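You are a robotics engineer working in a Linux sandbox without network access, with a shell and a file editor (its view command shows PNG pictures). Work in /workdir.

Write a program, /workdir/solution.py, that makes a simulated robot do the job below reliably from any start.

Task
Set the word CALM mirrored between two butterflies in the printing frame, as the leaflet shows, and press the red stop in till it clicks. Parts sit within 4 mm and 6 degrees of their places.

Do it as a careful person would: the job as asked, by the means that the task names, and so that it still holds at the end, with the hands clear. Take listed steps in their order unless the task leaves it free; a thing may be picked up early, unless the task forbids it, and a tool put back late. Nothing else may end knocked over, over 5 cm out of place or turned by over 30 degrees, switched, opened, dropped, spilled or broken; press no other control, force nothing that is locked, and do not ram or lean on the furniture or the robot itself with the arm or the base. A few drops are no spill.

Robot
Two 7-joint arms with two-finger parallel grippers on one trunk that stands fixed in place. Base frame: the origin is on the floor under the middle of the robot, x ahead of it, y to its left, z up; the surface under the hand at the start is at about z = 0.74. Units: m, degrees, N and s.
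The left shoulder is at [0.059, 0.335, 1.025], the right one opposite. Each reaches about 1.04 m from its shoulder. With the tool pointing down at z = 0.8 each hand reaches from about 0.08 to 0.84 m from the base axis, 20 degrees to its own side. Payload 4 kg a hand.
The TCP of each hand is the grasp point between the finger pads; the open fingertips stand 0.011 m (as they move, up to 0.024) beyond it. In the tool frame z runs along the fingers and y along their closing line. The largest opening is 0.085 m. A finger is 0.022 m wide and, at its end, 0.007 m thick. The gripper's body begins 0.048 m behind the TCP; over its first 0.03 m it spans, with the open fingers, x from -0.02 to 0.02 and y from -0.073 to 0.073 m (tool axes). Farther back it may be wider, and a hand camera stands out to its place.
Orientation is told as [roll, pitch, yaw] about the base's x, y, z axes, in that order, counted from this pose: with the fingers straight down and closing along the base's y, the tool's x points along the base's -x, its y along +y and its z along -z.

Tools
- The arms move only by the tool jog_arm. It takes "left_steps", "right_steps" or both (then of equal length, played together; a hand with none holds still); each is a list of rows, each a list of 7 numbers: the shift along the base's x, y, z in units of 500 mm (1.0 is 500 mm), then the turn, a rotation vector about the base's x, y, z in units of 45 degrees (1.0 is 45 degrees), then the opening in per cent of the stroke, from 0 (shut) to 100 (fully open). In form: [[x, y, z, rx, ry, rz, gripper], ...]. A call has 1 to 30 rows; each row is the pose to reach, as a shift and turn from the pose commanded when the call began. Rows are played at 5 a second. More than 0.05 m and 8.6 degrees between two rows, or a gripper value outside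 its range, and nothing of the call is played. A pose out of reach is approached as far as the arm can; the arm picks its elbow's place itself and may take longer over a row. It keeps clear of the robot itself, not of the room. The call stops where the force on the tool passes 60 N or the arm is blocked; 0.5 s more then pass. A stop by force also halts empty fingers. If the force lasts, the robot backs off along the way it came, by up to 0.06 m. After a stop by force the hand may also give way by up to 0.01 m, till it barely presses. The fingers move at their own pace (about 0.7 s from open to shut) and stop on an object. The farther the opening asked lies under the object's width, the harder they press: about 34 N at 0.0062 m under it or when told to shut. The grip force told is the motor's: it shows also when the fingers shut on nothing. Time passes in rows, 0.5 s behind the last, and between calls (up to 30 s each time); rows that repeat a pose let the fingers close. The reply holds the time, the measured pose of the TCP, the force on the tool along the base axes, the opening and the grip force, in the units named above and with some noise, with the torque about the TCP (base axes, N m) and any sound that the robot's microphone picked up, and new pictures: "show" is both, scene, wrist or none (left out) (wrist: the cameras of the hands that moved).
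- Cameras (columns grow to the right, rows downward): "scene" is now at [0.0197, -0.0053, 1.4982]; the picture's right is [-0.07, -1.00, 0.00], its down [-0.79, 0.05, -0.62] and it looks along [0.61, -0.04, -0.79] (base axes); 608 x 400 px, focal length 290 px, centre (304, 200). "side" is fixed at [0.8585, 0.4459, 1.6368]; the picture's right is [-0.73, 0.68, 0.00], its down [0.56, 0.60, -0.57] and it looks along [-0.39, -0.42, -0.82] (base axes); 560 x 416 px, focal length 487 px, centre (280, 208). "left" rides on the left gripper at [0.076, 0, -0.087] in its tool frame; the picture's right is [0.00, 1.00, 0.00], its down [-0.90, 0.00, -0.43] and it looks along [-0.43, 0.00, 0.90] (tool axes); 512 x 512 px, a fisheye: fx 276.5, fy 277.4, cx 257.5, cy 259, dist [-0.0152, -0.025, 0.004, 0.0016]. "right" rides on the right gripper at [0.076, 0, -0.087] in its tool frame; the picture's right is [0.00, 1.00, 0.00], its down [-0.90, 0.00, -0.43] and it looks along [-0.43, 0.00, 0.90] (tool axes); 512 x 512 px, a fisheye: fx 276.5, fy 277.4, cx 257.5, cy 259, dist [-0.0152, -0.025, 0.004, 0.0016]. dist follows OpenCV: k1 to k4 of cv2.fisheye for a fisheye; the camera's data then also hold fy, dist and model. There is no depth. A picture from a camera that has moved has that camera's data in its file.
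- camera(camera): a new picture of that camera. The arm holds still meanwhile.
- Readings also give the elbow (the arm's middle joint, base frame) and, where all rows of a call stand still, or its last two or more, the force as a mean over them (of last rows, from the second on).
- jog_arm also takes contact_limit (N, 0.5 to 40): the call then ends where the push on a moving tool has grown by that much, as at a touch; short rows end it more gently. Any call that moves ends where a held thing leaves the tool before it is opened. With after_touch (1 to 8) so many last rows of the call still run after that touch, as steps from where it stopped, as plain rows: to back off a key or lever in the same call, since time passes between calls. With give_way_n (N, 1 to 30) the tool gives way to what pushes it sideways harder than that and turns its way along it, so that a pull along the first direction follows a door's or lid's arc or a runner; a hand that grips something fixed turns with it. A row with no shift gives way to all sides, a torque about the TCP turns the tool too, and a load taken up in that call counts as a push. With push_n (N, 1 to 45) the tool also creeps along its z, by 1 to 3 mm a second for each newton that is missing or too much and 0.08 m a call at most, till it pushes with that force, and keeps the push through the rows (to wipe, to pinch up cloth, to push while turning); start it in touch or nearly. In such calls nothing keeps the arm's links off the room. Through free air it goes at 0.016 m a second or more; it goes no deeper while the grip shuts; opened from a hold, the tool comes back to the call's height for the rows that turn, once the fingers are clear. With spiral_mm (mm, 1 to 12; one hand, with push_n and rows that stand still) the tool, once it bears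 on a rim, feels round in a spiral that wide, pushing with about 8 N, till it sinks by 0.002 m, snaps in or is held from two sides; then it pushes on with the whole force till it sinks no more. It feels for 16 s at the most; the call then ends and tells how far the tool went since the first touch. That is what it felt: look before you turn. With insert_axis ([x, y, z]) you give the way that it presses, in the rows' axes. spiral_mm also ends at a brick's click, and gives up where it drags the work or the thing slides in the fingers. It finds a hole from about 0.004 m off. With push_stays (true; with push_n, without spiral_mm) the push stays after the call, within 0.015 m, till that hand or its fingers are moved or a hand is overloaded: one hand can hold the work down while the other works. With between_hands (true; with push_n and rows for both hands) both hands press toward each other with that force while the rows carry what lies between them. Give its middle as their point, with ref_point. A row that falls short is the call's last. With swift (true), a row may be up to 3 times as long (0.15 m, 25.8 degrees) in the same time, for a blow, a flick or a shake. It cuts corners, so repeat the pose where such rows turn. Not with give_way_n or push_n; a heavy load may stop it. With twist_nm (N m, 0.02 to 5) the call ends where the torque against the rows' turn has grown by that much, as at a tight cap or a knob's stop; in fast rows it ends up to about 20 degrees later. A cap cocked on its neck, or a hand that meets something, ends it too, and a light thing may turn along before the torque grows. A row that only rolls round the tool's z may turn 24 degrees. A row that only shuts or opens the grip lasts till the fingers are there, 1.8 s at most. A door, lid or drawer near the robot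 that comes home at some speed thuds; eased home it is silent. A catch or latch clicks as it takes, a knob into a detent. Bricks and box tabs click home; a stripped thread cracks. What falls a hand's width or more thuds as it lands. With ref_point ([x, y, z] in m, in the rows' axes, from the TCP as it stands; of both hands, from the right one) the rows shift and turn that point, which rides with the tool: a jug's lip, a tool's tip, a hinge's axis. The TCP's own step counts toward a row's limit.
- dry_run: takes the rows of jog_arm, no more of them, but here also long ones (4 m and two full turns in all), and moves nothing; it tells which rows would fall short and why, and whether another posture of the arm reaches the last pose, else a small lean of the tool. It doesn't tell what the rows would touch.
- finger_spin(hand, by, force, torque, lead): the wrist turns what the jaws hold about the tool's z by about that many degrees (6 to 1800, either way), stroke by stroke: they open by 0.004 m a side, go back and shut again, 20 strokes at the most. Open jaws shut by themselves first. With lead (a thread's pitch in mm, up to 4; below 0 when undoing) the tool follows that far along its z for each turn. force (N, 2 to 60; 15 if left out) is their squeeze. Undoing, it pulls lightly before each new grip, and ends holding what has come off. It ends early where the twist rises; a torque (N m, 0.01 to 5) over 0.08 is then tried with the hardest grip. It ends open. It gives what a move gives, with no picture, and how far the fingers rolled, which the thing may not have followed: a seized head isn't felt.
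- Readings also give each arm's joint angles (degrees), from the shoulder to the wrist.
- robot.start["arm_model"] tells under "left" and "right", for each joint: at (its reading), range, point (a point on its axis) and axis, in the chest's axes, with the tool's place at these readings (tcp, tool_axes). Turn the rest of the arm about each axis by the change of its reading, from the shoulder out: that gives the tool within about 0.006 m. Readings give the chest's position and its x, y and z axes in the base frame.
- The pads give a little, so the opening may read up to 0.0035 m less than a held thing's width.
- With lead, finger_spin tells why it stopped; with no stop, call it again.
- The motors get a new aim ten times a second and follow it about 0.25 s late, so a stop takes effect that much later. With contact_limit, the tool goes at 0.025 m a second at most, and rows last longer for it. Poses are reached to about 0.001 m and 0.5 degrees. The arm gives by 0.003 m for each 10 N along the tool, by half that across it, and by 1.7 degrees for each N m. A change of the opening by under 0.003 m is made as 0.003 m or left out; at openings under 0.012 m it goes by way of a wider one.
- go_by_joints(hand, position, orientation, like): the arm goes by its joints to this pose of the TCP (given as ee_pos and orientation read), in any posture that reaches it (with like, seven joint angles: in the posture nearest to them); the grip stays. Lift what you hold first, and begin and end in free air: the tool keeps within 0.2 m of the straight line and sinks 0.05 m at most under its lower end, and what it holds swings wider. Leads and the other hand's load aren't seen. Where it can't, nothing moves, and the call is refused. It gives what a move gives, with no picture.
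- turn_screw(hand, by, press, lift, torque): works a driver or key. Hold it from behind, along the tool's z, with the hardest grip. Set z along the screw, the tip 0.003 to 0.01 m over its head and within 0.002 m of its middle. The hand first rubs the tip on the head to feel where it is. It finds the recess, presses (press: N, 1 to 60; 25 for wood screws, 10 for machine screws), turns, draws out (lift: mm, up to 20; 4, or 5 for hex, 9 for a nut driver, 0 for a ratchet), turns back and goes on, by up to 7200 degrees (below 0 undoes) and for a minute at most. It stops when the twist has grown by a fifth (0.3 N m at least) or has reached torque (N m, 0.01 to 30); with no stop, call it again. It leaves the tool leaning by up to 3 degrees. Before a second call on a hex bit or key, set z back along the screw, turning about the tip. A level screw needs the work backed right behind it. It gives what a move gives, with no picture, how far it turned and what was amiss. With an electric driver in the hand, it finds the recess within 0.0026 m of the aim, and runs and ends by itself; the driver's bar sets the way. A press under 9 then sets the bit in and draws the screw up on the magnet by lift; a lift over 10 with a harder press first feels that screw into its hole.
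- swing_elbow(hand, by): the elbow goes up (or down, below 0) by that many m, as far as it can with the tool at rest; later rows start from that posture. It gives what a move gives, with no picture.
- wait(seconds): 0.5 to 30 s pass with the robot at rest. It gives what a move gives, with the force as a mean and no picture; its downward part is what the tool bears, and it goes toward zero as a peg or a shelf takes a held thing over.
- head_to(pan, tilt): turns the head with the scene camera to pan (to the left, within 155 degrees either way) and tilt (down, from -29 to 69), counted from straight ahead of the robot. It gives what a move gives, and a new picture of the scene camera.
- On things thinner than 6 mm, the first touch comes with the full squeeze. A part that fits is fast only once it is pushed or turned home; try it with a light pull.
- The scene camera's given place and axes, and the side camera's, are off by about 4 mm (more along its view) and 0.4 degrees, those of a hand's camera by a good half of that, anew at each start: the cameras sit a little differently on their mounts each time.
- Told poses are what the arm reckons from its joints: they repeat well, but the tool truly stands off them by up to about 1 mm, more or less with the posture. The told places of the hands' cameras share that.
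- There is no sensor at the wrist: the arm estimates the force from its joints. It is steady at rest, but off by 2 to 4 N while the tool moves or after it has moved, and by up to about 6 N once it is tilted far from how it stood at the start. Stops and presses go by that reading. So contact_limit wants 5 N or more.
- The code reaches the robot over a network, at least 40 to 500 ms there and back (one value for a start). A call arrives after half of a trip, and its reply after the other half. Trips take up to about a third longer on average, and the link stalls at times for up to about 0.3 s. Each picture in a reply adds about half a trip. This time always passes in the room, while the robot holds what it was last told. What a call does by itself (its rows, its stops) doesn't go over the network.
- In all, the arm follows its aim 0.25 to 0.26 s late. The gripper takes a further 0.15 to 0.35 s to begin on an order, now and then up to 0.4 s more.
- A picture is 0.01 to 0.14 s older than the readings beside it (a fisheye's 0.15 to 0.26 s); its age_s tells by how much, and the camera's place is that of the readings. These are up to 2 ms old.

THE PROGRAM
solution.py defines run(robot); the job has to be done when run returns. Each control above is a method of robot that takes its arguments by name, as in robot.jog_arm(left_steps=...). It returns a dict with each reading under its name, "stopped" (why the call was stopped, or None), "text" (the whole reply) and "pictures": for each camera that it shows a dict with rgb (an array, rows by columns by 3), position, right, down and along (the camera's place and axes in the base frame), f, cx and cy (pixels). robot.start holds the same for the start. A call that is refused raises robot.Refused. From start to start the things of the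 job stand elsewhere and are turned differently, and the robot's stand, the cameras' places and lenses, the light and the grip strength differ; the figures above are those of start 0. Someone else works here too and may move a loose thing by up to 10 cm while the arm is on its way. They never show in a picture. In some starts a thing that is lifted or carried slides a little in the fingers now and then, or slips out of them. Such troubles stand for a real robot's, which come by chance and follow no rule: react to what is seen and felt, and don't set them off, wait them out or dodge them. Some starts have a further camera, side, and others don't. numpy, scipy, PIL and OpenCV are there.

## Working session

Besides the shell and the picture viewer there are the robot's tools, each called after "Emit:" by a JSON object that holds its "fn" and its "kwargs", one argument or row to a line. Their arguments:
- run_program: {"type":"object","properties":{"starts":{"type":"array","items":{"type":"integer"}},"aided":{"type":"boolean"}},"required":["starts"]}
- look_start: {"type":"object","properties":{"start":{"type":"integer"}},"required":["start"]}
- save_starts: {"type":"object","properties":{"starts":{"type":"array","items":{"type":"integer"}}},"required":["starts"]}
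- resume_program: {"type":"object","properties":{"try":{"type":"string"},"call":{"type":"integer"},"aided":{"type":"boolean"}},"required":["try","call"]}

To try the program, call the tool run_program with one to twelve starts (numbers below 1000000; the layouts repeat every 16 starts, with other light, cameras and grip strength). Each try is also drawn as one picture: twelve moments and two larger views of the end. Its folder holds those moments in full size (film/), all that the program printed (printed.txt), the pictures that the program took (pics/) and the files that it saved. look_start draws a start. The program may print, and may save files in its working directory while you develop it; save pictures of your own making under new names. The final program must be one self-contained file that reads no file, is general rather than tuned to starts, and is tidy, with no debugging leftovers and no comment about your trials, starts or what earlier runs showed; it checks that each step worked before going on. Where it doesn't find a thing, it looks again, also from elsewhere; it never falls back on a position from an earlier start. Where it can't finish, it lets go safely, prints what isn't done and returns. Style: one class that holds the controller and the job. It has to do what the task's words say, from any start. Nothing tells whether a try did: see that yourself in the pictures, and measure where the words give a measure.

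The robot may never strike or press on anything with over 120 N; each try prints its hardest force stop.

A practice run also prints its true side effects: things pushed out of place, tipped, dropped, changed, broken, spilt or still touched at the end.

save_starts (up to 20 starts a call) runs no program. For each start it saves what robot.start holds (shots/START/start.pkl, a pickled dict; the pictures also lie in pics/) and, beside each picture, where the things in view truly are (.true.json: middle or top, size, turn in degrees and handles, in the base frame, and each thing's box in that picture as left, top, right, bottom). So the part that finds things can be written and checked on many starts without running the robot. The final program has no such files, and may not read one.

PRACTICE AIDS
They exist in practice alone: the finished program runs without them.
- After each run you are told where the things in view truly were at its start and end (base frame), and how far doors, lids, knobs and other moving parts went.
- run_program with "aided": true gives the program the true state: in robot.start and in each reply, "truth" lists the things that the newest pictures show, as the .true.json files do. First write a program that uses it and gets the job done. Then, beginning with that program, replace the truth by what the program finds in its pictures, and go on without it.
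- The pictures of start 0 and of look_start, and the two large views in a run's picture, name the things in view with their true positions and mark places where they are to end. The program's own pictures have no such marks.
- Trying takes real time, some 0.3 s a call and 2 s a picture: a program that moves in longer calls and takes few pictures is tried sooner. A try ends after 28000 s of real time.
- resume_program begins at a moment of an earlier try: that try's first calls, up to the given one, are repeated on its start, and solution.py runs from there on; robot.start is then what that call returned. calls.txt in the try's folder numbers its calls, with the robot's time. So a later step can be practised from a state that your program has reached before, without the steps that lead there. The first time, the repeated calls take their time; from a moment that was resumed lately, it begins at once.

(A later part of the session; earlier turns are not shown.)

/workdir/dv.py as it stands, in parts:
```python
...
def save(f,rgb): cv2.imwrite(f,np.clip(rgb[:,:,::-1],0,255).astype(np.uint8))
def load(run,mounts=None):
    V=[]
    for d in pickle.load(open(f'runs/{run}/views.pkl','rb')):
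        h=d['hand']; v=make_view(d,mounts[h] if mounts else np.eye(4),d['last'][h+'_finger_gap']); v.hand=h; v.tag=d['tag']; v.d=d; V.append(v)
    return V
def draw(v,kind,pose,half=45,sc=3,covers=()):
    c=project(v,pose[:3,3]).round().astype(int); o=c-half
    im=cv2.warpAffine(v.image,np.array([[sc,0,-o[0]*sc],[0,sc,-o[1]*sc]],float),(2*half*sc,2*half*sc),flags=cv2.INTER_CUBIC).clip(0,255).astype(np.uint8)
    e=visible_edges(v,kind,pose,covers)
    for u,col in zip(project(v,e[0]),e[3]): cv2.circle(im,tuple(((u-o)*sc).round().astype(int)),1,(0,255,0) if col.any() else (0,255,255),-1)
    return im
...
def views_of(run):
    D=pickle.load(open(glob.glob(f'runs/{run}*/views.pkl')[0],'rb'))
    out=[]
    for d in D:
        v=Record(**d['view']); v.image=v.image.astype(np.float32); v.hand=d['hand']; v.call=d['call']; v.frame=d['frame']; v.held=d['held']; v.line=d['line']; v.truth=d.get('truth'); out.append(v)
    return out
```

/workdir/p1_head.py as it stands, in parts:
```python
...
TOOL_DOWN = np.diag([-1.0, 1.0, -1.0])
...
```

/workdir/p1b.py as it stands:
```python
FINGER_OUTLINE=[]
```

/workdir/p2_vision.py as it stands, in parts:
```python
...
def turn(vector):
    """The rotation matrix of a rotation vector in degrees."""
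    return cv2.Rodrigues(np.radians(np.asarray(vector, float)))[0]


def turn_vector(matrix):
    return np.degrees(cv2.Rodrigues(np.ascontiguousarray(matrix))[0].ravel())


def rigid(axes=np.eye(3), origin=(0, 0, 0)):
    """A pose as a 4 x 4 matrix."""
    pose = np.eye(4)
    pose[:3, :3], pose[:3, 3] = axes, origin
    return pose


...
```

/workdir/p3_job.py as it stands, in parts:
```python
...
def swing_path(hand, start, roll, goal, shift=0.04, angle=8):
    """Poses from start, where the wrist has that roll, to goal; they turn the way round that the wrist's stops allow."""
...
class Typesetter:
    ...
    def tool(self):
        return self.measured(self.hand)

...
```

```bash
cd /workdir && ls runs | tail -20; grep -v "   \. \|snap\|dry\|^   \|frame\|found" runs/019_start1/log.txt | cut -c1-200 | awk '/===== stop/{f=1} f' | head -90; cat runs/019_start1/printed.txt
```

```text
010_start0
010_start3
011_start0
011_start3
012_start0
013_start0
014_start3
015_start0
016_start3
017_start3
018_start0
018_start12
018_start15
018_start4
019_start0
019_start1
019_start11
019_start14
019_start2
019_start5
[197 360s] ===== stop 360.400
[202 372s] inspected stop 0.80* [ 652.28 -471.02  753.41] yaw 6.3 tilt 90 (array([ 0.01,  0.03, -0.01]), array([0.03, 0.06, 0.01]), np.float64(79.2156982421875))
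[203 372s] plan right False 1.676 0.048 grip [-0. -1. -0.] [ 0.87  0.   -0.5 ] [-18.37   0.    15.22] [ 0.4  -0.01  0.75] [0. 0. 1.]
[208 384s] last look stop 0.81* [ 652.55 -472.9   754.38] yaw -85.4 tilt 90 [ 0.26 -1.88  0.97]
[211 389s] gripped [-0.08  0.    0.53] 29.900
[215 400s] held True 0.670 [ 0.11 -0.23 -0.03] [ 0. -0. -0.]
[215 400s] held False 0.846 [-1.73 -0.05  2.65] [ 0.   -2.61 -0.  ]
[217 406s] put down True [ 0.89 -0.31  1.95]
[219 409s] ===== stop 408.600
[223 416s] inspected stop 0.76* [399.93 -10.38 750.61] yaw 149.4 tilt 0 None
[224 416s] plan right True 0.010 0.048 grip [0. 1. 0.] [ 0.  0. -1.] [ 5.    0.   24.02] [0.62 0.   0.76] [-0.  0.  1.]
[229 426s] last look stop 0.69* [400.96 -10.66 752.27] yaw 149.7 tilt 0 [ 1.02 -0.28  1.66]
[232 432s] gripped [-0.2   0.    0.39] 29.900
[237 439s] held False 0.000 [ 0.08 -0.04 -0.51] [ 0.  0. -0.]
[237 439s] held True 0.414 [ 2.24 -0.13  2.67] [ -0.   -24.21   0.  ]
[237 439s] TROUBLE the stop wasn't seen in the fingers
[241 450s] held True 0.780 [-0.07  0.02  2.41] [-0. -0.  0.]
[241 450s] held False 0.796 [-0.57  0.07  3.24] [-0.    0.39  0.  ]
[243 456s] put down True [-0.73  0.39  0.88]
[245 460s] ===== stop 459.700
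[249 466s] inspected stop 0.78* [399.81  -9.75 751.35] yaw 0.6 tilt 0 None
[250 466s] plan right True 0.011 0.048 grip [0. 1. 0.] [ 0.  0. -1.] [ 5.    0.   24.02] [0.62 0.   0.76] [-0.  0.  1.]
[254 473s] last look stop 0.68* [399.27  -9.91 752.42] yaw -0.2 tilt 0 [-0.54 -0.16  1.07]
[257 479s] gripped [-0.15  0.   -0.02] 29.900
[263 491s] held True 0.000 [ 0.08 -0.07  1.65] [ 0.  0. -0.]
[263 491s] held False 0.000 [-0.33 -0.05  2.34] [ 0.    2.43 -0.  ]
[263 491s] TROUBLE the stop wasn't seen in the fingers
[267 502s] held True 0.690 [-0.04 -0.03  4.71] [-0. -0.  0.]
[267 502s] held False 0.721 [-0.2  -0.02  4.98] [ 0.  -0.9 -0. ]
[269 508s] put down True [ 0.9  -0.39  0.99]
[271 511s] ===== stop 511.100
[275 517s] inspected stop 0.80* [401.3  -10.57 751.09] yaw 0.8 tilt 0 None
[276 517s] plan right True 0.013 0.048 grip [0. 1. 0.] [ 0.  0. -1.] [ 5.    0.   24.02] [0.62 0.   0.76] [-0.  0.  1.]
[280 524s] last look stop 0.69* [400.5  -10.49 752.35] yaw 0.4 tilt 0 [-0.8   0.08  1.26]
[283 530s] gripped [ 0.23 -0.    0.45] 29.900
[285 534s] TROUBLE the stop slipped out of the fingers
[287 537s] ===== stop 537.100
[291 546s] inspected stop 0.73* [450.63 -11.4  750.35] yaw 135.3 tilt 0 None
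[292 546s] plan right True 0.013 0.048 grip [0. 1. 0.] [ 0.  0. -1.] [ 5.    0.   24.02] [0.62 0.   0.76] [-0.  0.  1.]
[297 556s] last look stop 0.82* [451.4  -12.1  752.39] yaw 135.9 tilt 0 [ 0.76 -0.7   2.04]
[300 562s] gripped [ 0.68 -0.    0.17] 29.900
[305 569s] held False 0.000 [0.09 0.04 0.31] [-0.  0.  0.]
[305 569s] held True 0.463 [ 1.22 -0.06  5.45] [  0.   -23.64   0.  ]
[307 573s] above [ 3.69 -0.34 15.16] lowest 0.071
[308 574s] entry [ 0.69  0.58 11.82]
[309 577s] lowered False [ 0.62 -0.06  2.36]
[311 580s] seated False [ 0.69  0.01 -0.44]
[315 585s] sits 6 stop 0.65* [618.82   4.15 761.95] yaw 130.8 tilt 0 [ 0.79 -0.01  0.12] [ 0.   -0.   -0.12]
[319 597s] press 10 [-0.32  0.04 -0.81] False
[320 599s] press 16 [-0.42  0.04 -0.81] False
[321 601s] press 22 [-0.52 -0.06 -0.81] False
[322 603s] press 30 [-0.52 -0.06 -0.91] False
[323 605s] TROUBLE the stop doesn't click this way up
[325 608s] ===== stop 608.400
[330 619s] inspected stop 0.67* [618.13   4.13 761.89] yaw 128.5 tilt 7 (array([ 0.01, -0.01, -0.02]), array([0.04, 0.04, 0.01]), np.float64(44.99998092651367))
[332 626s] plan left False 22.880 0.038 grip [-0. -1. -0.] [0. 0. 1.] [  4.     0.   -27.52] [ 0.4  -0.01  0.75] [ 0.  0. -1.]
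[337 635s] last look stop 0.77* [618.76   4.44 762.65] yaw 130.3 tilt 180 [0.63 0.31 0.75]
[340 640s] gripped [ 0.57 -0.    0.73] 29.900
[343 646s] held True 0.556 [-0.13 -0.21  0.29] [ 0. -0. -0.]
[343 646s] held False 0.661 [-1.36 -0.21  2.63] [ 0.   -0.69 -0.  ]
[345 652s] put down True [ 0.26 -1.11  1.06]
[347 656s] ===== stop 655.500
[351 663s] inspected stop 0.68* [401.09 -11.21 752.15] yaw 30.1 tilt 0 None
[352 663s] plan left False 10.651 0.034 grip [-1. -0. -0.] [ 0.   -0.5   0.87] [  0.    10.16 -17.6 ] [ 0.4  -0.01  0.76] [0. 1. 0.]
[356 672s] last look stop 0.75* [401.71  -9.94 751.7 ] yaw 29.0 tilt 180 [ 0.62  1.27 -0.45]
[359 678s] gripped [ 1.13  0.   -0.2 ] 16.100
[360 680s] TROUBLE row 2 steps farther than a row can; nothing moved
[361 682s] TROUBLE row 2 steps farther than a row can; nothing moved
[362 685s] TROUBLE row 2 steps farther than a row can; nothing moved
[363 689s] TROUBLE row 2 steps farther than a row can; nothing moved
[363 689s] GIVE UP the stop couldn't be set
[365 699s] HEARD thud, thud, thud, thud
Trying again: the stop wasn't seen in the fingers.
Trying again: the stop wasn't seen in the fingers.
Trying again: the stop slipped out of the fingers.
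Trying again: the stop doesn't click this way up.
Trying again: row 2 steps farther than a row can; nothing moved.
Trying again: row 2 steps farther than a row can; nothing moved.
Trying again: row 2 steps farther than a row can; nothing moved.
Trying again: row 2 steps farther than a row can; nothing moved.
Not done: the stop couldn't be set. Still to be set: stop.
While clearing the hands: row 2 steps farther than a row can; nothing moved.
time [699.0, 365] cpu 57
```

```bash
cd /workdir && cat p2_vision.py
```

```text
# ---------------------------------------------------------------- geometry

def unit(v):
    return v / (np.linalg.norm(v, axis=-1, keepdims=True) + 1e-12)


def turn(vector):
    """The rotation matrix of a rotation vector in degrees."""
    return cv2.Rodrigues(np.radians(np.asarray(vector, float)))[0]


def turn_vector(matrix):
    return np.degrees(cv2.Rodrigues(np.ascontiguousarray(matrix))[0].ravel())


def rigid(axes=np.eye(3), origin=(0, 0, 0)):
    """A pose as a 4 x 4 matrix."""
    pose = np.eye(4)
    pose[:3, :3], pose[:3, 3] = axes, origin
    return pose


def inverse(pose):
    return rigid(pose[:3, :3].T, -pose[:3, :3].T @ pose[:3, 3])


def carry(pose, points):
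    return points @ pose[:3, :3].T + pose[:3, 3]


def heading(vector):
    return np.degrees(np.arctan2(vector[1], vector[0]))


def grid(*axes):
    return np.stack(np.meshgrid(*axes, indexing="ij"), -1).reshape(-1, len(axes))


def half_size(kind):
    """Half the size of a part's body, without its raised face."""
    return np.array([WIDTH[kind], DEPTH, TYPE_HEIGHT - (RELIEF if kind in GLYPHS else 0)]) / 2


def box_distance(points, pose, half):
    """How far points lie outside a box; negative inside."""
    over = np.abs(carry(inverse(pose), points)) - half
    return np.linalg.norm(np.maximum(over, 0), axis=-1) + np.minimum(over.max(-1), 0)


def tip_length(gap):
    """How far the fingertips stand beyond the TCP: they swing on links."""
    return np.sqrt(0.0571 ** 2 - (gap / 2 - 0.005) ** 2) - 0.0327


# ---------------------------------------------------------------- cameras

def make_view(picture, mount=np.eye(4), gap=None):
    """A picture with its camera; gap is the opening of the hand that carries it."""
    left, _, right = np.linalg.svd(np.array([picture["right"], picture["down"], picture["along"]]).T)
    told = rigid(left @ right, picture["position"])
    return Record(image=np.asarray(picture["rgb"], np.float32), pose=told @ mount, gap=gap,
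                  tool=told @ inverse(rigid(CAMERA_AXES, CAMERA_AT)), dist=picture.get("dist"),
                  focal=np.array([picture["f"], picture.get("fy", picture["f"])]),
                  centre=np.array([picture["cx"], picture["cy"]]))


def project(view, points):
    local = carry(inverse(view.pose), points)
    if view.dist is None:
        return view.centre + view.focal * local[..., :2] / np.maximum(local[..., 2:], 1e-6)
    radius = np.hypot(local[..., 0], local[..., 1]) + 1e-12
    angle = np.arctan2(radius, local[..., 2])
    bent = angle * np.polyval([*view.dist[::-1], 1.0], angle ** 2)
    return view.centre + view.focal * local[..., :2] * (bent / radius)[..., None]


def sample(image, pixels, mode=cv2.INTER_LINEAR):
    """The picture's values at a table of pixels."""
    return cv2.remap(image, pixels.astype(np.float32), None, mode, borderMode=cv2.BORDER_REPLICATE)


def in_sight(view, pixels):
    """Which pixels lie in the picture and are not covered by the camera's own hand."""
    if not hasattr(view, "open"):
        view.open = np.zeros(view.image.shape[:2], np.uint8)
        view.open[3:-3, 3:-3] = 1
        if view.gap is not None:
            lens = cv2.circle(np.zeros_like(view.open), tuple(view.centre.astype(int)), 268, 1, -1)
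            view.open &= lens
            inner, tip = view.gap / 2 - 0.4 * MM, tip_length(view.gap)
            boxes = [grid((-0.0115, 0.0115), (inner, inner + 0.009), (tip - 0.04, tip + 0.5 * MM)),
                     grid((-0.009, 0.009), (inner + 0.007, inner + 0.017), (tip - 0.04, tip - 0.008)),
                     grid((-0.02, 0.02), (inner + 0.003, 0.085), (-0.06, tip - 0.034))]
            for corners in boxes + [box * (1, -1, 1) for box in boxes]:
                outline = project(view, carry(view.tool, corners))
                cv2.fillConvexPoly(view.open, cv2.convexHull(outline.round().astype(np.int32)), 0)
            view.open[int(view.centre[1] + 0.5 * view.focal[1]):] = 0
    column = np.clip(pixels[..., 0].round().astype(int), 0, view.open.shape[1] - 1)
    row = np.clip(pixels[..., 1].round().astype(int), 0, view.open.shape[0] - 1)
    return view.open[row, column] > 0


def hidden(view, points, covers):
    """Which points lie in or behind one of these boxes, each a pose and a half size."""
    behind = np.zeros(len(points), bool)
    for cover, half in covers:
        start = carry(inverse(cover), points)
        ray = carry(inverse(cover), view.pose[:3, 3]) - start + 1e-9
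        ends = np.sort([(-half - start) / ray, (half - start) / ray], 0)
        behind |= np.maximum(ends[0].max(1), 0) < np.minimum(ends[1].min(1), 1)
    return behind


def flatten(view, xs, ys, z):
    """The picture laid on a level plane, indexed by x and y, and where it is valid."""
    pixels = project(view, grid(xs, ys, [z])).reshape(len(xs), len(ys), 2)
    return sample(view.image, pixels), in_sight(view, pixels)


# ---------------------------------------------------------------- shapes

def trace(polygon, pitch, hole=False):
    """Points along a polygon given in mm, with their directions and outward normals."""
    corners = np.array(polygon, np.float32)
    if (cv2.contourArea(corners, oriented=True) > 0) == hole:
        corners = corners[::-1]
    corners = np.c_[corners * MM, np.zeros(len(corners))]
    sides = np.roll(corners, -1, 0) - corners
    ends = np.r_[0, np.cumsum(np.linalg.norm(sides, axis=1))]
    at = np.arange(pitch / 2, ends[-1], pitch)
    index = np.searchsorted(ends, at) - 1
    along = unit(sides)[index]
    return corners[index] + along * (at - ends[index])[:, None], along, np.cross(along, Z)


@lru_cache(None)
def part_model(kind, pitch):
    """The edges of a part's body, and the outline and mask of its raised face."""
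    rounding, inset = np.multiply((0.4, 0) if kind in GLYPHS else (2.0, 0.27), MM)
    half = half_size(kind) - rounding - inset
    edges = []
    for axis, first, second in itertools.product(range(3), (-1, 1), (-1, 1)):
        along, one, other = np.eye(3)[axis], first * np.eye(3)[axis - 1], second * np.eye(3)[axis - 2]
        count = round(2 * half[axis] / pitch)
        edges += [((one + other + along * at) * half, along, one, other) for at in np.linspace(-1, 1, count + 2)[1:-1]]
    model = Record(rounding=rounding, edges=np.array(edges).transpose(1, 0, 2), top=half_size(kind)[2])
    if kind in GLYPHS:
        rings = [trace(ring, 0.7 * pitch, hole=i > 0) for i, ring in enumerate(GLYPHS[kind])]
        model.glyph = [np.vstack(arrays) for arrays in zip(*rings)]
        model.mask = cv2.fillPoly(np.zeros((201, 201), np.uint8),
                                  [np.round((np.array(ring) * 5 + 100) * 16).astype(np.int32) for ring in GLYPHS[kind]], 1, shift=4)
    return model


def inked(model, points, slope):
    """Whether a ray from points on the body's top, rising with that slope, meets the raised face."""
    hit = False
    for height in (0, RELIEF / 3, 2 * RELIEF / 3, RELIEF):
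        cell = np.clip((points[..., :2] + slope * height) * 5000 + 100.5, 0, 200).astype(int)
        hit = hit | (model.mask[cell[..., 1], cell[..., 0]] > 0)
    return hit


def part_edges(kind, eyes, pitch):
    """The edges of a part as seen from each of several eyes, all in the part's own axes."""
    model = part_model(kind, pitch)
    core, along, one, other = model.edges
    ray = unit(eyes[:, None] - core)
    facing = np.stack([(ray * one).sum(-1), (ray * other).sum(-1)])
    crease = facing.min(0) > 0
    across = unit(np.cross(along, ray))
    across *= np.sign((across * (one + other)).sum(-1, keepdims=True))
    points = core + model.rounding * np.where(crease[..., None], unit(one + other), across)
    seen = (facing.max(0) > 0) & (~crease | (facing.min(0) > 0.2))
    if kind not in GLYPHS:
        colour = np.where(crease[..., None], ANY, RED_TO_OTHER)
        return Record(points=points, along=np.broadcast_to(along, points.shape), outward=across, colour=colour, seen=seen)
    slope = ray[..., :2] / np.maximum(ray[..., 2:], 0.05)
    seen &= ~((core[:, 2] > model.top - MM) & (ray[..., 2] > 0) & inked(model, points, slope))
    flat, tangent, normal = model.glyph
    ray = unit(eyes[:, None] - flat - Z * model.top)
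    slope = ray[..., :2] / np.maximum(ray[..., 2:], 0.05)
    height = np.where((ray * normal).sum(-1, keepdims=True) > 0, 0, RELIEF)
    beside = (flat + normal * MM)[:, :2] - slope * height
    clear = (ray[..., 2] > 0.25) & ~inked(model, beside, slope)
    clear &= (np.abs(beside) < half_size(kind)[:2] + 0.5 * MM).all(-1)
    raised = flat + Z * (model.top + height)
    joined = np.concatenate([points, raised], 1)
    colour = np.vstack([np.tile(ANY, (len(core), 1)), np.tile(INK_TO_WOOD, (len(flat), 1))])
    return Record(points=joined, along=np.broadcast_to(np.vstack([along, tangent]), joined.shape),
                  outward=np.concatenate([across, np.broadcast_to(normal, raised.shape)], 1),
                  colour=np.broadcast_to(colour, joined.shape), seen=np.concatenate([seen, clear], 1))


def frame_edges(eye):
    """The frame's label and mark, and the edges of its top that stand against the table."""
    rim = trace(grid((-1, 1), (-1, 1))[[0, 2, 3, 1]] * FRAME_HALF / MM, 4 * MM)
    keep = ((np.abs(rim[0][:, :2]) < FRAME_HALF - 8 * MM).any(1)) & ((unit(eye - rim[0]) * rim[2]).sum(1) < -0.03)
    pieces = [(trace(LABEL, 2 * MM), LABEL_TO_FRAME), (trace(MARK, 1.5 * MM), RED_TO_OTHER),
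              ([array[keep] for array in rim], FRAME_TO_TABLE)]
    return [np.vstack(arrays) for arrays in zip(*[(*piece, np.tile(colour, (len(piece[0]), 1))) for piece, colour in pieces])]


def finger_edges():
    """The outline of the open fingertips as the hand's camera sees it, in the tool's axes."""
    lines = []
    for first, last, outward in FINGER_OUTLINE:
        points = np.linspace(first, last, 8) * MM
        for flip in ((1, 1, 1), (1, -1, 1)):
            lines += [(point * flip, unit(points[-1] - points[0]) * flip, np.multiply(outward, flip), DARK_TO_LIGHT) for point in points]
    return list(np.array(lines).transpose(1, 0, 2))


def visible_edges(view, kind, pose, covers=()):
    """A thing's edges that the view shows: points, directions, outward normals and colour changes."""
    eye = carry(inverse(pose), view.pose[:3, 3])
    if kind == "fingers":
        points, along, outward, colour = finger_edges()
    elif kind == "frame":
        points, along, outward, colour = frame_edges(eye)
    else:
        edges = part_edges(kind, eye[None], 2 * MM)
        points, along, outward, colour = (a[edges.seen] for a in (edges.points, edges.along, edges.outward, edges.colour))
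    points, along, outward = carry(pose, points), along @ pose[:3, :3].T, outward @ pose[:3, :3].T
    keep = (in_sight(view, project(view, points)) | (kind == "fingers")) & ~hidden(view, points, covers)
    return points[keep], along[keep], outward[keep], colour[keep]


# ---------------------------------------------------------------- fitting

def measure_edges(view, points, along, outward, colour, reach):
    """Looks across each edge for the colour change: its offset in pixels, its strength, and the offset's slope in space."""
    pixels = project(view, points)
    slope = np.stack([(project(view, points + 1e-4 * axis) - pixels) / 1e-4 for axis in np.eye(3)], -1)
    tangent = unit(np.einsum("nij,nj->ni", slope, along))
    normal = tangent[:, ::-1] * (-1, 1)
    normal *= np.where(np.einsum("ni,nij,nj->n", normal, slope, outward) < 0, -1, 1)[:, None]
    steps = np.arange(-reach - 1.5, reach + 1.51, 0.5)
    line = pixels[:, None] + normal[:, None] * steps[:, None]
    profile = sum(sample(view.image, line + k * tangent[:, None], cv2.INTER_CUBIC) for k in (-1, 0, 1)) / 3
    profile = ndimage.gaussian_filter1d(profile, 1.0, axis=1)
    change = (profile[:, 2:] - profile[:, :-2]) / (profile.mean((1, 2)) + 15)[:, None, None]
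    plain = np.sqrt(change.mean(-1) ** 2 + 2 * (change[..., 0] - change[..., 2]) ** 2)
    strength = np.where(colour.any(1)[:, None], np.einsum("nsc,nc->ns", change, colour), plain)
    before, peak, after = strength[:, :-2], strength[:, 1:-1], strength[:, 2:]
    steps = steps[2:-2]
    merit = np.sqrt(np.maximum(peak, 0)) * (peak >= before) * (peak > after) * np.exp(-(steps / (reach + 0.5)) ** 2)
    rows, best = np.arange(len(points)), merit.argmax(1)
    before, peak, after = before[rows, best], peak[rows, best], after[rows, best]
    offset = steps[best] + 0.25 * np.clip((after - before) / np.maximum(2 * peak - before - after, 1e-6), -1, 1)
    weight = (merit[rows, best] > 0) * peak ** 2 / (peak ** 2 + 0.03 ** 2)
    return offset, weight, np.einsum("ni,nij->nj", normal, slope)


def fit_pose(views, kind, pose, reaches=(5, 4, 3, 2, 1.5, 1.5), leeway=(8, 8, 8, 20, 20, 20), covers=()):
    """Moves a thing onto its edges in the views; leeway tells how far (mm, degrees) it may be off along its axes.

    A seventh unknown takes up how far blur makes the light side of each edge spread.
    """
    start, prior = pose, np.diag(1 / np.square([*leeway, 0.5]))
    for reach in reaches:
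        moved = inverse(start) @ pose
        matrix, vector = prior.copy(), -prior @ np.r_[moved[:3, 3] / MM, turn_vector(moved[:3, :3]), 0]
        slopes, offsets, weights = [], [], []
        for view in views:
            edges = visible_edges(view, kind, pose, covers)
            if len(edges[0]):
                offset, weight, slope = measure_edges(view, *edges, reach)
                twist = np.cross(edges[0] - pose[:3, 3], slope)
                slopes.append(np.hstack([slope @ pose[:3, :3] * MM, np.radians(twist @ pose[:3, :3]), np.sign(edges[3].sum(1, keepdims=True))]))
                offsets.append(offset)
                weights.append(weight * np.where(edges[3].any(1), 1.0, 0.5))
        if not slopes:
            break
        slopes, offsets, weights = np.vstack(slopes), np.concatenate(offsets), np.concatenate(weights)
        step = np.zeros(7)
        for _ in range(4):
            robust = weights / (1 + ((offsets - slopes @ step) / (0.35 * reach)) ** 2)
            step = np.linalg.solve(matrix + slopes.T * robust @ slopes, vector + slopes.T * robust @ offsets)
        pose = pose @ rigid(turn(step[3:6]), step[:3] * MM)
    return pose


def support(views, kind, pose, covers=()):
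    """How well (0 to 1) the views bear out a thing's edges, and the share of plain and of coloured edges in that."""
    hits, coloured = [np.zeros(0)], [np.zeros(0, bool)]
    for view in views:
        edges = visible_edges(view, kind, pose, covers)
        if len(edges[0]):
            offset, weight, _ = measure_edges(view, *edges, 2)
            hits.append(weight * np.exp(-(offset / 1.1) ** 2))
            coloured.append(edges[3].any(1))
    hits, coloured = np.concatenate(hits), np.concatenate(coloured)
    return Record(all=hits.sum() / (len(hits) + 5), plain=hits[~coloured].sum() / ((~coloured).sum() + 3),
                  coloured=hits[coloured].sum() / (coloured.sum() + 3))


def face_match(view, kind, pose):
    """How well (-1 to 1) a block's face shows its glyph, and how squarely (0 to 1) the view sees that face."""
    model, half = part_model(kind, 2 * MM), half_size(kind)
    points = grid(np.arange(-half[0] + MM, half[0] - 0.9 * MM, MM), np.arange(-half[1] + MM, half[1] - 0.9 * MM, MM), [half[2]])
    ray = unit(carry(inverse(pose), view.pose[:3, 3]) - points)
    pixels = project(view, carry(pose, points))
    keep = in_sight(view, pixels)
    if ray[:, 2].mean() < 0.3 or keep.mean() < 0.6:
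        return 0.0, 0.0
    wood = ~inked(model, points, ray[:, :2] / ray[:, 2:])[keep]
    colour = np.log(sample(view.image, pixels[None, keep])[0] + 8)
    return correlation(wood * 1.0, colour[:, 0] - 0.65 * colour[:, 2]), ray[:, 2].mean()


def correlation(a, b):
    a, b = a - a.mean(), b - b.mean()
    return a @ b / np.sqrt((a @ a + 1e-6) * (b @ b + 0.03 ** 2 * len(b)))


def is_red(views, point):
    """Whether the thing at a point looks red."""
    points = point + grid((-3 * MM, 3 * MM), (-3 * MM, 3 * MM), [0])
    colours = [sample(view.image, project(view, points)[None])[0].mean(0) + 8 for view in views if in_sight(view, project(view, point))]
    return bool(colours) and np.mean([colour[0] / colour[1] for colour in colours]) > 1.8


def judge(views, kind, pose, covers=()):
    """A part with a score (0 to 1) for how well it explains the views, and whether its glyph was read."""
    edges = support(views, kind, pose, covers)
    if is_red(views, pose[:3, 3] + 0.007 * Z) == (kind in GLYPHS):
        return Record(kind=kind, pose=pose, score=0.0, read=False)
    if kind not in GLYPHS:
        return Record(kind=kind, pose=pose, score=0.75 * edges.coloured + 0.25 * edges.plain, read=edges.coloured > 0.55)
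    matches, squarely = np.array([face_match(view, kind, pose) for view in views]).T
    weight = squarely ** 2
    if not weight.any():
        return Record(kind=kind, pose=pose, score=0.75 * edges.plain, read=False)
    glyph = matches @ weight / weight.sum()
    share = 0.7 * min(1.0, weight.sum() / 0.3)
    score = share * (0.7 * glyph + 0.3 * edges.coloured) + (1 - share) * edges.plain
    return Record(kind=kind, pose=pose, score=score, read=glyph > 0.68 and weight.sum() > 0.2)


# ---------------------------------------------------------------- searching

@lru_cache(None)
def resting_poses(kind):
    """The ways in which a part can lie: axes, and the height of its middle over the ground."""
    faces = [turn(face) for face in FACES[:6 if kind in GLYPHS else 3]]
    leans = [np.eye(3)] + [turn(18 * turn(a * Z) @ X) for a in range(0, 360, 60)]
    axes, heights = [], []
    for i, face in enumerate(faces):
        for lean in leans if i == 0 or kind not in GLYPHS else leans[:1]:
            for yaw in range(0, 360 if kind in GLYPHS else 180, 10):
                axes.append(lean @ turn(yaw * Z) @ face)
                heights.append(np.abs(face[2]) @ half_size(kind) + (RELIEF if face[2, 2] < -0.5 else 0))
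    return np.array(axes), np.array(heights)


def edge_maps(image, valid):
    """Unit gradients of a flattened picture: for plain edges (as doubled angles), for ink and for red."""
    logs = cv2.GaussianBlur(np.log(image + 8), (0, 0), 0.9)
    gx, gy = np.gradient(logs, axis=(0, 1))
    mix = np.array([[0.33, 0.33, 0.33], [1.3, 0, -1.3]], np.float32).T
    ax, ay = gx @ mix, gy @ mix
    energy = (ax ** 2 + ay ** 2).sum(-1) + 0.03 ** 2
    maps = [(ax ** 2 - ay ** 2).sum(-1) / energy, 2 * (ax * ay).sum(-1) / energy]
    for colour in (INK_TO_WOOD, RED_TO_OTHER):
        size = np.sqrt((gx @ colour) ** 2 + (gy @ colour) ** 2 + 0.05 ** 2)
        maps += [gx @ colour / size, gy @ colour / size]
    return np.array(maps, np.float32) * cv2.erode(valid.astype(np.uint8), np.ones((3, 3)))


def search_parts(views, spot, ground, kinds, covers=(), span=12, keep=3):
    """Tries every resting pose of these kinds around a spot and gives the best fit of each kind, best first."""
    cell, radius = 1.5 * MM, 24
    centre, size, shifts = np.r_[spot[:2], ground + 0.012], 2 * radius + 1, 2 * span + 1
    steps = np.arange(-radius - span, radius + span + 1) * cell
    views = [view for view in views if in_sight(view, project(view, centre))]
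    stacks = []
    for view in views:
        maps = edge_maps(*flatten(view, centre[0] + steps, centre[1] + steps, centre[2]))
        stacks.append(np.lib.stride_tricks.sliding_window_view(maps, (shifts, shifts), (1, 2)).reshape(-1, shifts ** 2))
    found = []
    for kind in kinds if views else ():
        axes, heights = resting_poses(kind)
        origins = np.c_[np.zeros((len(axes), 2)), heights - 0.012]
        total = weight = 0
        for view, stack in zip(views, stacks):
            eye = view.pose[:3, 3] - centre
            edges = part_edges(kind, np.einsum("hji,hj->hi", axes, eye - origins), 4 * MM)
            points, along, outward = (a @ axes.transpose(0, 2, 1) for a in (edges.points, edges.along, edges.outward))
            ray = points + origins[:, None] - eye
            index = np.clip(np.round((eye - ray * eye[2] / ray[..., 2:])[..., :2] / cell) + radius, 0, size - 1).astype(int)
            normal = np.cross(along, ray)
            normal = unit(normal[..., :2] * np.sign((normal * outward).sum(-1, keepdims=True)))[edges.seen]
            coloured = edges.colour.any(-1)[edges.seen]
            doubled = np.c_[normal[:, 0] ** 2 - normal[:, 1] ** 2, 2 * normal[:, 0] * normal[:, 1]]
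            layer = np.where(coloured, 2 if kind in GLYPHS else 4, 0)[:, None] + (0, 1)
            columns = layer * size ** 2 + (index[edges.seen] @ (size, 1))[:, None]
            template = sparse.csr_matrix((np.where(coloured[:, None], normal, doubled).astype(np.float32).ravel(), columns.ravel(),
                                          np.r_[0, 2 * np.cumsum(edges.seen.sum(1))]), (len(axes), len(stack)))
            total = total + ndimage.maximum_filter((template @ stack).reshape(-1, shifts, shifts), (1, 2, 2))
            weight = weight + edges.seen.sum(1)
        total = total.reshape(len(axes), -1) / (weight[:, None] + 25 * len(views))
        merit, fits = total.max(1), []
        for _ in range(keep):
            best = merit.argmax()
            shift = (np.array(divmod(total[best].argmax(), shifts)) - span - 0.5) * cell
            pose = fit_pose(views, kind, rigid(axes[best], centre + origins[best] + np.r_[shift, 0]), covers=covers)
            fits.append(judge(views, kind, pose, covers))
            merit[np.einsum("hij,ij->h", axes, axes[best]) > 2.85] = -1
        found.append(max(fits, key=lambda fit: fit.score))
    return sorted(found, key=lambda fit: -fit.score)


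def scan_pattern(view, channel, points, values, yaws, xs, ys):
    """Finds a pattern of light and dark points on a grid of level places and turns: its pose and correlation."""
    cell = xs[1] - xs[0]
    pad = int(np.linalg.norm(points[:, :2], axis=1).max() / cell) + 2
    layers = {}
    for z in np.unique(points[:, 2]):
        image, valid = flatten(view, xs[0] + np.arange(-pad, len(xs) + pad) * cell, ys[0] + np.arange(-pad, len(ys) + pad) * cell, z)
        shade = cv2.GaussianBlur(np.log(image[..., channel] + 25), (0, 0), 0.6)
        layers[z] = np.where(valid, shade, shade[valid].mean() if valid.any() else 0)
    values, best = unit(values - values.mean()).astype(np.float32), (-1.0, None)
    for yaw in yaws:
        product, total, squares = np.zeros((3, len(xs), len(ys)), np.float32)
        for (i, j, _), z, value in zip(np.round(points @ turn(yaw * Z).T / cell).astype(int) + pad, points[:, 2], values):
            window = layers[z][i:i + len(xs), j:j + len(ys)]
            product += value * window
            total += window
            squares += window * window
        score = product / np.sqrt(np.maximum(squares - total ** 2 / len(values), 0) + 0.1 ** 2 * len(values))
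        i, j = np.unravel_index(score.argmax(), score.shape)
        best = max(best, (float(score[i, j]), rigid(turn(yaw * Z), (xs[i], ys[j], 0))), key=lambda pair: pair[0])
    return best[1], best[0]


def scan_frame(view, table, xs, ys):
    """The frame's rough pose in one view: a dark body with a light label and mark, on a light table."""
    body = np.vstack([grid(np.linspace(-100, 100, 15), (22, 33)), grid((-100, -80, -60, 58, 70, 102), (-33, -22)),
                      grid((-102, 102), (-10, 0, 10))])
    light = np.vstack([grid(np.linspace(-41, 41, 12), [-28]), [(86, -28)] * 3])
    around = np.vstack([grid(np.linspace(-100, 100, 12), (-55, 55)), grid((-124, 124), (-30, -10, 10, 30))])
    points = np.vstack([body, light, around]) * MM
    values = np.r_[[0.0] * len(body), [1.0] * len(light), [0.8] * len(around)]
    pose, score = scan_pattern(view, 0, np.c_[points, np.full(len(points), table + FRAME_HEIGHT)], values, range(0, 360, 4), xs, ys)
    return rigid(origin=Z * (table + FRAME_HEIGHT)) @ pose, score


def scan_leaflet(view, table, xs, ys):
    """The leaflet's rough pose in one view: white margins round its dark pictures, over the table."""
    dark = np.vstack([grid(np.linspace(20, 180, 8), (20, 66)), [(-165, 45), (-165, 66), (-130, 72), (-40, 22), (-70, 20), (-45, 56)],
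                      grid((-180, -160, -140, -120), [208])])
    white = np.vstack([grid(np.linspace(-200, 200, 14), [4]), grid((-200, -188, -14, -4), (20, 45, 66)),
                       grid((-180, -160, -140, -120), (180, 245)), grid((120, 160, 195), [280])])
    below = grid(np.linspace(-200, 200, 14), [-12])
    flat = np.vstack([dark, white, below]) * MM
    rise = np.maximum(flat[:, 1], 0) / np.hypot(1, LEAFLET_LEAN)
    points = np.c_[flat[:, 0], rise * LEAFLET_LEAN + np.minimum(flat[:, 1], 0), table + rise]
    values = np.r_[[0.0] * len(dark), [1.0] * len(white), [0.6] * len(below)]
    pose, score = scan_pattern(view, 2, points, values, range(-136, -43, 2), xs, ys)
    return rigid(origin=Z * table) @ pose, score


def fit_mount(views):
    """How a hand's camera sits off its told place, from the open fingertips in its views, and their support."""
    told = rigid(CAMERA_AXES, CAMERA_AT)
    views = [Record(**{**vars(view), "pose": told}) for view in views]
    starts = [rigid(origin=shift * MM) for shift in np.vstack([np.zeros(3), 3 * CAMERA_AXES.T, -3 * CAMERA_AXES.T])]
    fits = [fit_pose(views, "fingers", start, (12, 8, 5, 3, 2, 1.5), (6, 6, 6, 0.05, 0.05, 0.2)) for start in starts]
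    scores = [support(views, "fingers", fit).all for fit in fits]
    return inverse(fits[np.argmax(scores)] @ told) @ told, max(scores)


def find_spots(views, table, xs, ys, covers, least):
    """Places where something small stands out from all that lies around it, the plainest first."""
    cell = xs[1] - xs[0]
    ring = np.round(np.array(arc(0, 0, 0.032, 0.032, 0, 337.5, 16)) / cell).astype(int)
    mix = np.array([[0.33, 0.33, 0.33], [1.4, 0, -1.4], [1.4, -1.4, 0]], np.float32).T
    total, weight = np.zeros((2, len(xs), len(ys)))
    for view in views:
        image, valid = flatten(view, xs, ys, table + 0.014)
        colour = cv2.GaussianBlur(np.log(image + 10), (0, 0), 0.7) @ mix
        contrast = np.sort([np.linalg.norm(colour - np.roll(colour, shift, (0, 1)), axis=-1) for shift in ring], 0)[2]
        points = grid(xs, ys, [table + 0.014])
        valid &= ~hidden(view, points, covers).reshape(valid.shape)
        share = ndimage.binary_erosion(valid, iterations=2) * unit(view.pose[:3, 3] - points)[:, 2].reshape(valid.shape) ** 4
        total += share * np.minimum(contrast, 0.35)
        weight += share
    merit = ndimage.gaussian_filter(total / (weight + 0.03), 0.0065 / cell)
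    peaks = np.argwhere((merit == ndimage.maximum_filter(merit, int(0.032 / cell))) & (merit > least))
    return [np.array([xs[i], ys[j], table + 0.014]) for i, j in sorted(peaks, key=lambda peak: -merit[tuple(peak)])]


def ground_colours(views, centre, radius):
    """Points on a level disc, and for each view how much redder than the table they look (nan where it doesn't show them)."""
    disc = centre + radius / 15 * np.array([cell for cell in grid(range(-15, 16), range(-15, 16), [0]) if cell @ cell <= 225])
    points, found = np.vstack([disc, centre + 0.02 * grid(range(-12, 13), range(-12, 13), [0])]), []
    for view in views:
        pixels = project(view, points)
        colour = np.log(sample(cv2.blur(view.image, (5, 5)), pixels[None])[0] + 8)
        warmth = np.where(in_sight(view, pixels), colour[:, 0] - colour[:, 2], np.nan)
        if np.isfinite(warmth[len(disc):]).any():
            found.append(warmth[:len(disc)] - np.nanpercentile(warmth[len(disc):], 75))
    return disc, np.reshape(found, (-1, len(disc)))


def find_board(views, centre):
    """The box of the piece of board that lies near a point on the table, if any does."""
    disc, warmth = ground_colours(views, centre + Z * BOARD_HEIGHT, 0.055)
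    grey = (warmth < -0.2).sum(0) > (warmth >= -0.2).sum(0)
    if grey.sum() < 25:
        return None
    middle, size, yaw = cv2.minAreaRect(disc[grey, :2].astype(np.float32))
    return rigid(turn(yaw * Z), (*middle, centre[2])), np.array([size[0] / 2 + 0.003, size[1] / 2 + 0.003, BOARD_HEIGHT])


def clutter(views, centre):
    """The share of the ground round a point that doesn't look like bare table."""
    shares = [np.mean(np.abs(warmth) > 0.2) for warmth in ground_colours(views, centre, 0.04)[1] if np.isfinite(warmth).mean() > 0.9]
    return np.median(shares) if shares else 0.2
```

```bash
cd /workdir && awk '/^\[35[2-9]|^\[36/' runs/019_start1/log.txt | cut -c1-260; tail -12 runs/019_start1/calls.txt | cut -c1-250
cat > t30.py <<'E'
from dv import *
V=views_of('019_start1/')if False else None
import pickle
D=pickle.load(open('runs/019_start1/views.pkl','rb'))
V=[]
for d in D:
    v=Record(**d['view']); v.image=v.image.astype(np.float32); v.hand=d['hand']; v.call=d['call']; v.frame=d['frame']; v.held=d['held']; v.line=d['line']; v.truth=d.get('truth'); V.append(v)
ims=[]
for i,v in enumerate(V):
    if v.held and v.held['kind']=='stop':
        print(i,v.call)
        pose=v.tool@v.held['pose']
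        ims.append(draw(v,'stop',pose,half=80,sc=2))
while len(ims)%4: ims.append(ims[0]*0)
save('v/a.png',np.vstack([np.hstack(ims[i:i+4]) for i in range(0,len(ims),4)]))
E
python3 t30.py
```

```text
[36 87s] snap 12
[36 87s] frame [673.64 -58.98 760.16] 130.995 0.917
[352 663s] dry left every row is in reach
[352 663s] plan left False 10.651 0.034 grip [-1. -0. -0.] [ 0.   -0.5   0.87] [  0.    10.16 -17.6 ] [ 0.4  -0.01  0.76] [0. 1. 0.]
[353 670s]    . l 12  [377.9 -71.1 821.5] [  0.  -29.9 120. ] F [ 1.7 -1.3  0.6] gap 34.1 q [50 15 98 -1]  
[354 670s] snap 87
[355 672s]    . l 6  [417.5 -39.3 808.2] [  0. -30. 120.] F [-0.3  0.9 -0.5] gap 34.1 q [50 17 96  3]  
[356 672s] snap 88
[356 672s] last look stop 0.75* [401.71  -9.94 751.7 ] yaw 29.0 tilt 180 [ 0.62  1.27 -0.45]
[357 674s]    . l 7 {'contact_limit': 7} [410.  -24.2 779.4] [  0.  -29.9 119. ] F [ 1.8 -1.   0.6] gap 34.1 q [56 18 90  3]  
[358 676s]    . l 4 {'contact_limit': 7} [406.  -17.7 769.3] [  0.  -29.9 119. ] F [ 0.5 -1.3  0.9] gap 34.1 q [59 18 88  3]  
[359 678s]    . l 2  [406.2 -17.8 769.7] [  0.  -29.9 119. ] F [ 0.4 -1.   0.6] gap 16.1 q [59 18 88  3]  
[359 678s] gripped [ 1.13  0.   -0.2 ] 16.100
[360 680s]    . l 6  [406.9 -18.7 810.2] [  0.  -29.8 119. ] F [ 1.6 -0.6 -2. ] gap 16.1 q [58 17 92  3]  
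[360 680s] TROUBLE row 2 steps farther than a row can; nothing moved
[361 682s]    . l 7  [406.1 -18.6 839.3] [  0.  -29.9 119. ] F [ 0.2 -0.4 -0.8] gap 16.1 q [57 17 95  4]  
[361 682s] TROUBLE row 2 steps farther than a row can; nothing moved
[362 685s]    . l 7  [406.6 -18.4 869.6] [  0.  -29.9 119. ] F [ 0.  -1.7 -1.2] gap 16.1 q [56 16 98  4]  
[362 685s] TROUBLE row 2 steps farther than a row can; nothing moved
[363 689s]    . l 7  [406.6 -18.5 900. ] [ -0.1 -29.8 119. ] F [-0.6 -1.2 -2.2] gap 16.1 q [ 54  16 102   5]  
[363 689s] TROUBLE row 2 steps farther than a row can; nothing moved
[363 689s] GIVE UP the stop couldn't be set
[364 692s]    . l 7  [406.1 -18.4 929.6] [ -0.1 -29.8 119. ] F [-0.2 -0.3 -3.2] gap 16.1 q [ 51  16 106   6]  
[365 699s] HEARD thud, thud, thud, thud
[365 699s]    . l 20  [ 380.4  360.3 1000.6] [ 0.   0.1 -0.3] F [ 0.4  0.1 -0.1] gap 84.8 q [108  29  73 152]  heard: thud, thud, thud, thud
354 670.1 s camera
355 672.0 s jog_arm
356 672.2 s camera
357 674.4 s jog_arm
358 675.9 s jog_arm
359 677.6 s jog_arm
360 679.5 s jog_arm
361 681.7 s jog_arm
362 685.2 s jog_arm
363 688.8 s jog_arm
364 692.3 s jog_arm
365 699.0 s jog_arm
54 215
59 235
60 237
61 241
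66 261
67 263
68 267
77 303
78 305
84 343
```

View /workdir/v/a.png

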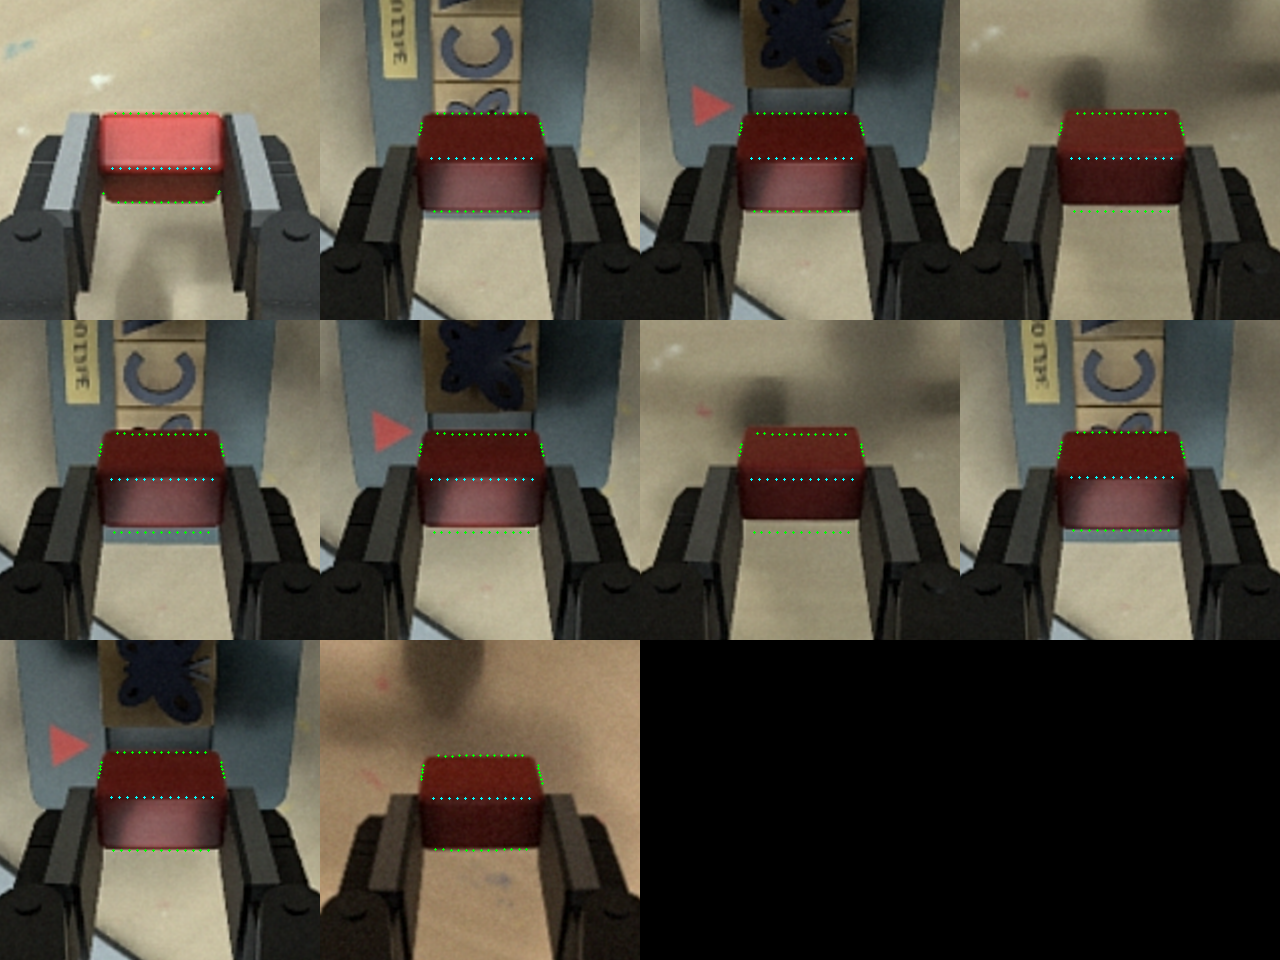

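```bash
cd /workdir && cat > t31.py <<'E'
from dv import *
exec(open('p3_job.py').read())
start=rigid(turn(119*Z)@turn(-29.8*Y)@TOOL_DOWN,(0.4069,-0.0187,0.8102))
rng=np.random.default_rng(0); worst=0
for _ in range(2000):
    lean=turn(rng.uniform(0,360)*Z)@X*rng.uniform(0,60)
    goal=rigid(turn(lean)@turn(rng.uniform(0,360)*Z)@TOOL_DOWN,(0.4,0,0.82))
    P=[start]+swing_path('left',start,3,goal)
    worst=max(worst,max(np.linalg.norm(turn_vector(b[:3,:3]@a[:3,:3].T)) for a,b in zip(P,P[1:])))
print(worst)
E
python3 t31.py; grep -v "   \. \|snap\|dry\|^   \|frame\|found" runs/019_start14/log.txt | cut -c1-170 | awk '/===== M/{f=1} /===== L/{f=0} f' | head -90
```

```text
8.852029562986619
[49 113s] ===== M 112.900
[53 122s] inspected M 0.83* [519.73 140.35 755.42] yaw 81.7 tilt 0 (array([ 0.  ,  0.02, -0.02]), array([0.03, 0.06, 0.01]), np.float64(82.87496948242188))
[55 122s] plan left True 0.254 0.048 grip [-0. -1. -0.] [ 0.  0. -1.] [ 0.    0.   25.52] [ 0.63 -0.03  0.76] [0. 0. 1.]
[60 132s] last look M 0.83* [519.28 141.22 756.76] yaw 81.6 tilt 0 [-0.45  0.87  1.34]
[63 138s] gripped [ 0.06 -0.   -0.07] 30.100
[65 144s] TROUBLE the M slipped out of the fingers
[67 148s] ===== M 147.700
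[72 159s] inspected None (array([ 0.02, -0.01, -0.03]), array([0.04, 0.05, 0.01]), np.float64(0.0))
[89 206s] inspected M 0.59 [596.05  94.07 752.33] yaw -85.6 tilt 180 (array([ 0.01,  0.04, -0.01]), array([0.02, 0.05, 0.01]), np.float64(82.5685806274414))
[91 206s] plan left False 10.771 0.048 grip [0. 1. 0.] [0.71 0.   0.71] [-15.22   0.   -15.22] [ 0.4  -0.02  0.76] [-1.  0.  0.]
[95 217s] last look M 0.62 [595.88  93.43 752.08] yaw -86.0 tilt 180 [-0.17 -0.64 -0.25]
[98 223s] gripped [-0.93 -0.   -0.36] 30.100
[101 229s] held False 0.465 [ 0.8  -0.11  0.81] [ 0.  0. -0.]
[101 229s] held True 0.670 [ 0.3  -0.07  3.25] [ 0.   16.42 -0.  ]
[103 234s] put down True [-0.14 -0.59  8.38]
[105 237s] ===== M 237.300
[111 250s] inspected None None
[116 267s] inspected None (array([ 0.  , -0.04, -0.01]), array([0.05, 0.02, 0.01]), np.float64(2.862384557723999))
[122 284s] inspected C 0.73* [ 546.62 -163.41  751.75] yaw 39.3 tilt 90 None
[145 353s] inspected None None
[182 445s] inspected None (array([ 0.02, -0.  , -0.02]), array([0.03, 0.06, 0.01]), np.float64(4.085586547851562))
[202 500s] ===== M 499.500
[208 512s] inspected M 0.78* [398.19 -20.8  754.85] yaw -157.2 tilt 90 None
[209 512s] plan right False 0.982 0.048 grip [0. 1. 0.] [-0.87  0.   -0.5 ] [18.37  0.   15.22] [ 0.48 -0.02  0.75] [0. 0. 1.]
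[213 520s] last look M 0.76* [398.59 -20.28 755.58] yaw -99.4 tilt 90 [0.4  0.52 0.73]
[216 526s] gripped [-0.58  0.    0.8 ] 30.100
[217 528s] TROUBLE the M slipped out of the fingers
[219 532s] ===== M 531.500
[224 544s] inspected None None
[239 586s] inspected None None
[245 602s] inspected C 0.74* [ 546.6  -163.81  751.33] yaw 5.8 tilt 90 None
[287 712s] inspected None None
[329 831s] ===== M 830.900
[335 843s] inspected None None
[342 863s] inspected C 0.73* [ 546.45 -163.57  751.51] yaw 60.8 tilt 90 None
[374 956s] inspected None None
[427 1110s] ===== M 1110.300
[444 1155s] inspected M 0.59 [430.54  -3.23 752.78] yaw -152.8 tilt 180 None
[445 1155s] plan right False 10.664 0.049 grip [-1. -0. -0.] [ 0.   -0.5   0.87] [  0.     9.71 -16.82] [0.4  0.03 0.76] [0. 1. 0.]
[449 1166s] last look M 0.58 [430.37  -3.94 752.38] yaw -153.7 tilt 180 [-0.17 -0.71 -0.41]
[452 1171s] gripped [-0.36  0.    0.53] 31.200
[455 1177s] held True 0.449 [-0.92  0.09  0.54] [ 0. -0. -0.]
[455 1177s] held False 0.603 [ 2.2  -0.01 -3.04] [ 0.    0.48 -0.  ]
[457 1184s] put down True [ 0.69 -0.01 -0.79]
[459 1187s] ===== M 1186.700
[463 1195s] inspected None None
[469 1210s] inspected C 0.71* [ 546.61 -163.66  751.61] yaw 57.4 tilt 90 None
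[491 1273s] inspected None (array([ 0.03, -0.  , -0.02]), array([0.05, 0.03, 0.01]), np.float64(82.87492370605469))
[519 1353s] inspected M 0.77* [401.2   28.93 754.55] yaw 60.6 tilt 90 None
[521 1358s] plan right False 1.552 0.049 grip [1. 0. 0.] [ 0.    0.87 -0.5 ] [  0.   -18.29  15.18] [ 0.44 -0.02  0.75] [0. 0. 1.]
[525 1365s] last look M 0.80* [400.38  29.14 755.05] yaw 59.5 tilt 90 [-0.81  0.21  0.5 ]
[528 1371s] gripped [-0.26  0.   -0.38] 30.700
[531 1377s] held True 0.844 [-0.47  0.01  0.29] [ 0. -0. -0.]
[531 1377s] held False 0.845 [-0.39  0.01  0.11] [ 0.   -0.37 -0.  ]
[533 1383s] put down True [-0.42  0.15  0.93]
[535 1386s] ===== M 1386.200
[539 1394s] inspected M 0.82* [439.63 -19.89 750.33] yaw 29.6 tilt 0 None
[541 1394s] plan right True 0.031 0.048 grip [0. 1. 0.] [ 0.  0. -1.] [ 0.    0.   25.52] [ 0.63 -0.03  0.76] [0. 0. 1.]
[545 1402s] last look M 0.82* [439.58 -20.08 751.34] yaw 29.7 tilt 0 [-0.04 -0.18  1.01]
[548 1408s] gripped [-0.72  0.   -0.56] 30.100
[553 1417s] held True 0.794 [0.12 0.04 0.97] [-0.   -0.01  0.  ]
[553 1417s] held False 0.794 [ 1.01  0.14 -0.73] [-0.   -1.19  0.  ]
[555 1421s] above [ 3.54  0.07 14.84] lowest 0
[556 1422s] entry [ 3.31 -0.42 12.54]
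[557 1425s] lowered False [3.24 0.08 3.34]
[558 1427s] slid [-0.63 -0.03  1.94]
[560 1429s] seated False [-0.57  0.11  0.54]
[564 1434s] sits 1 M 0.85* [626.61 -25.34 760.27] yaw -86.6 tilt 0 [-0.49 -0.26  0.23] [ 0.04 -0.27 -0.15]
```

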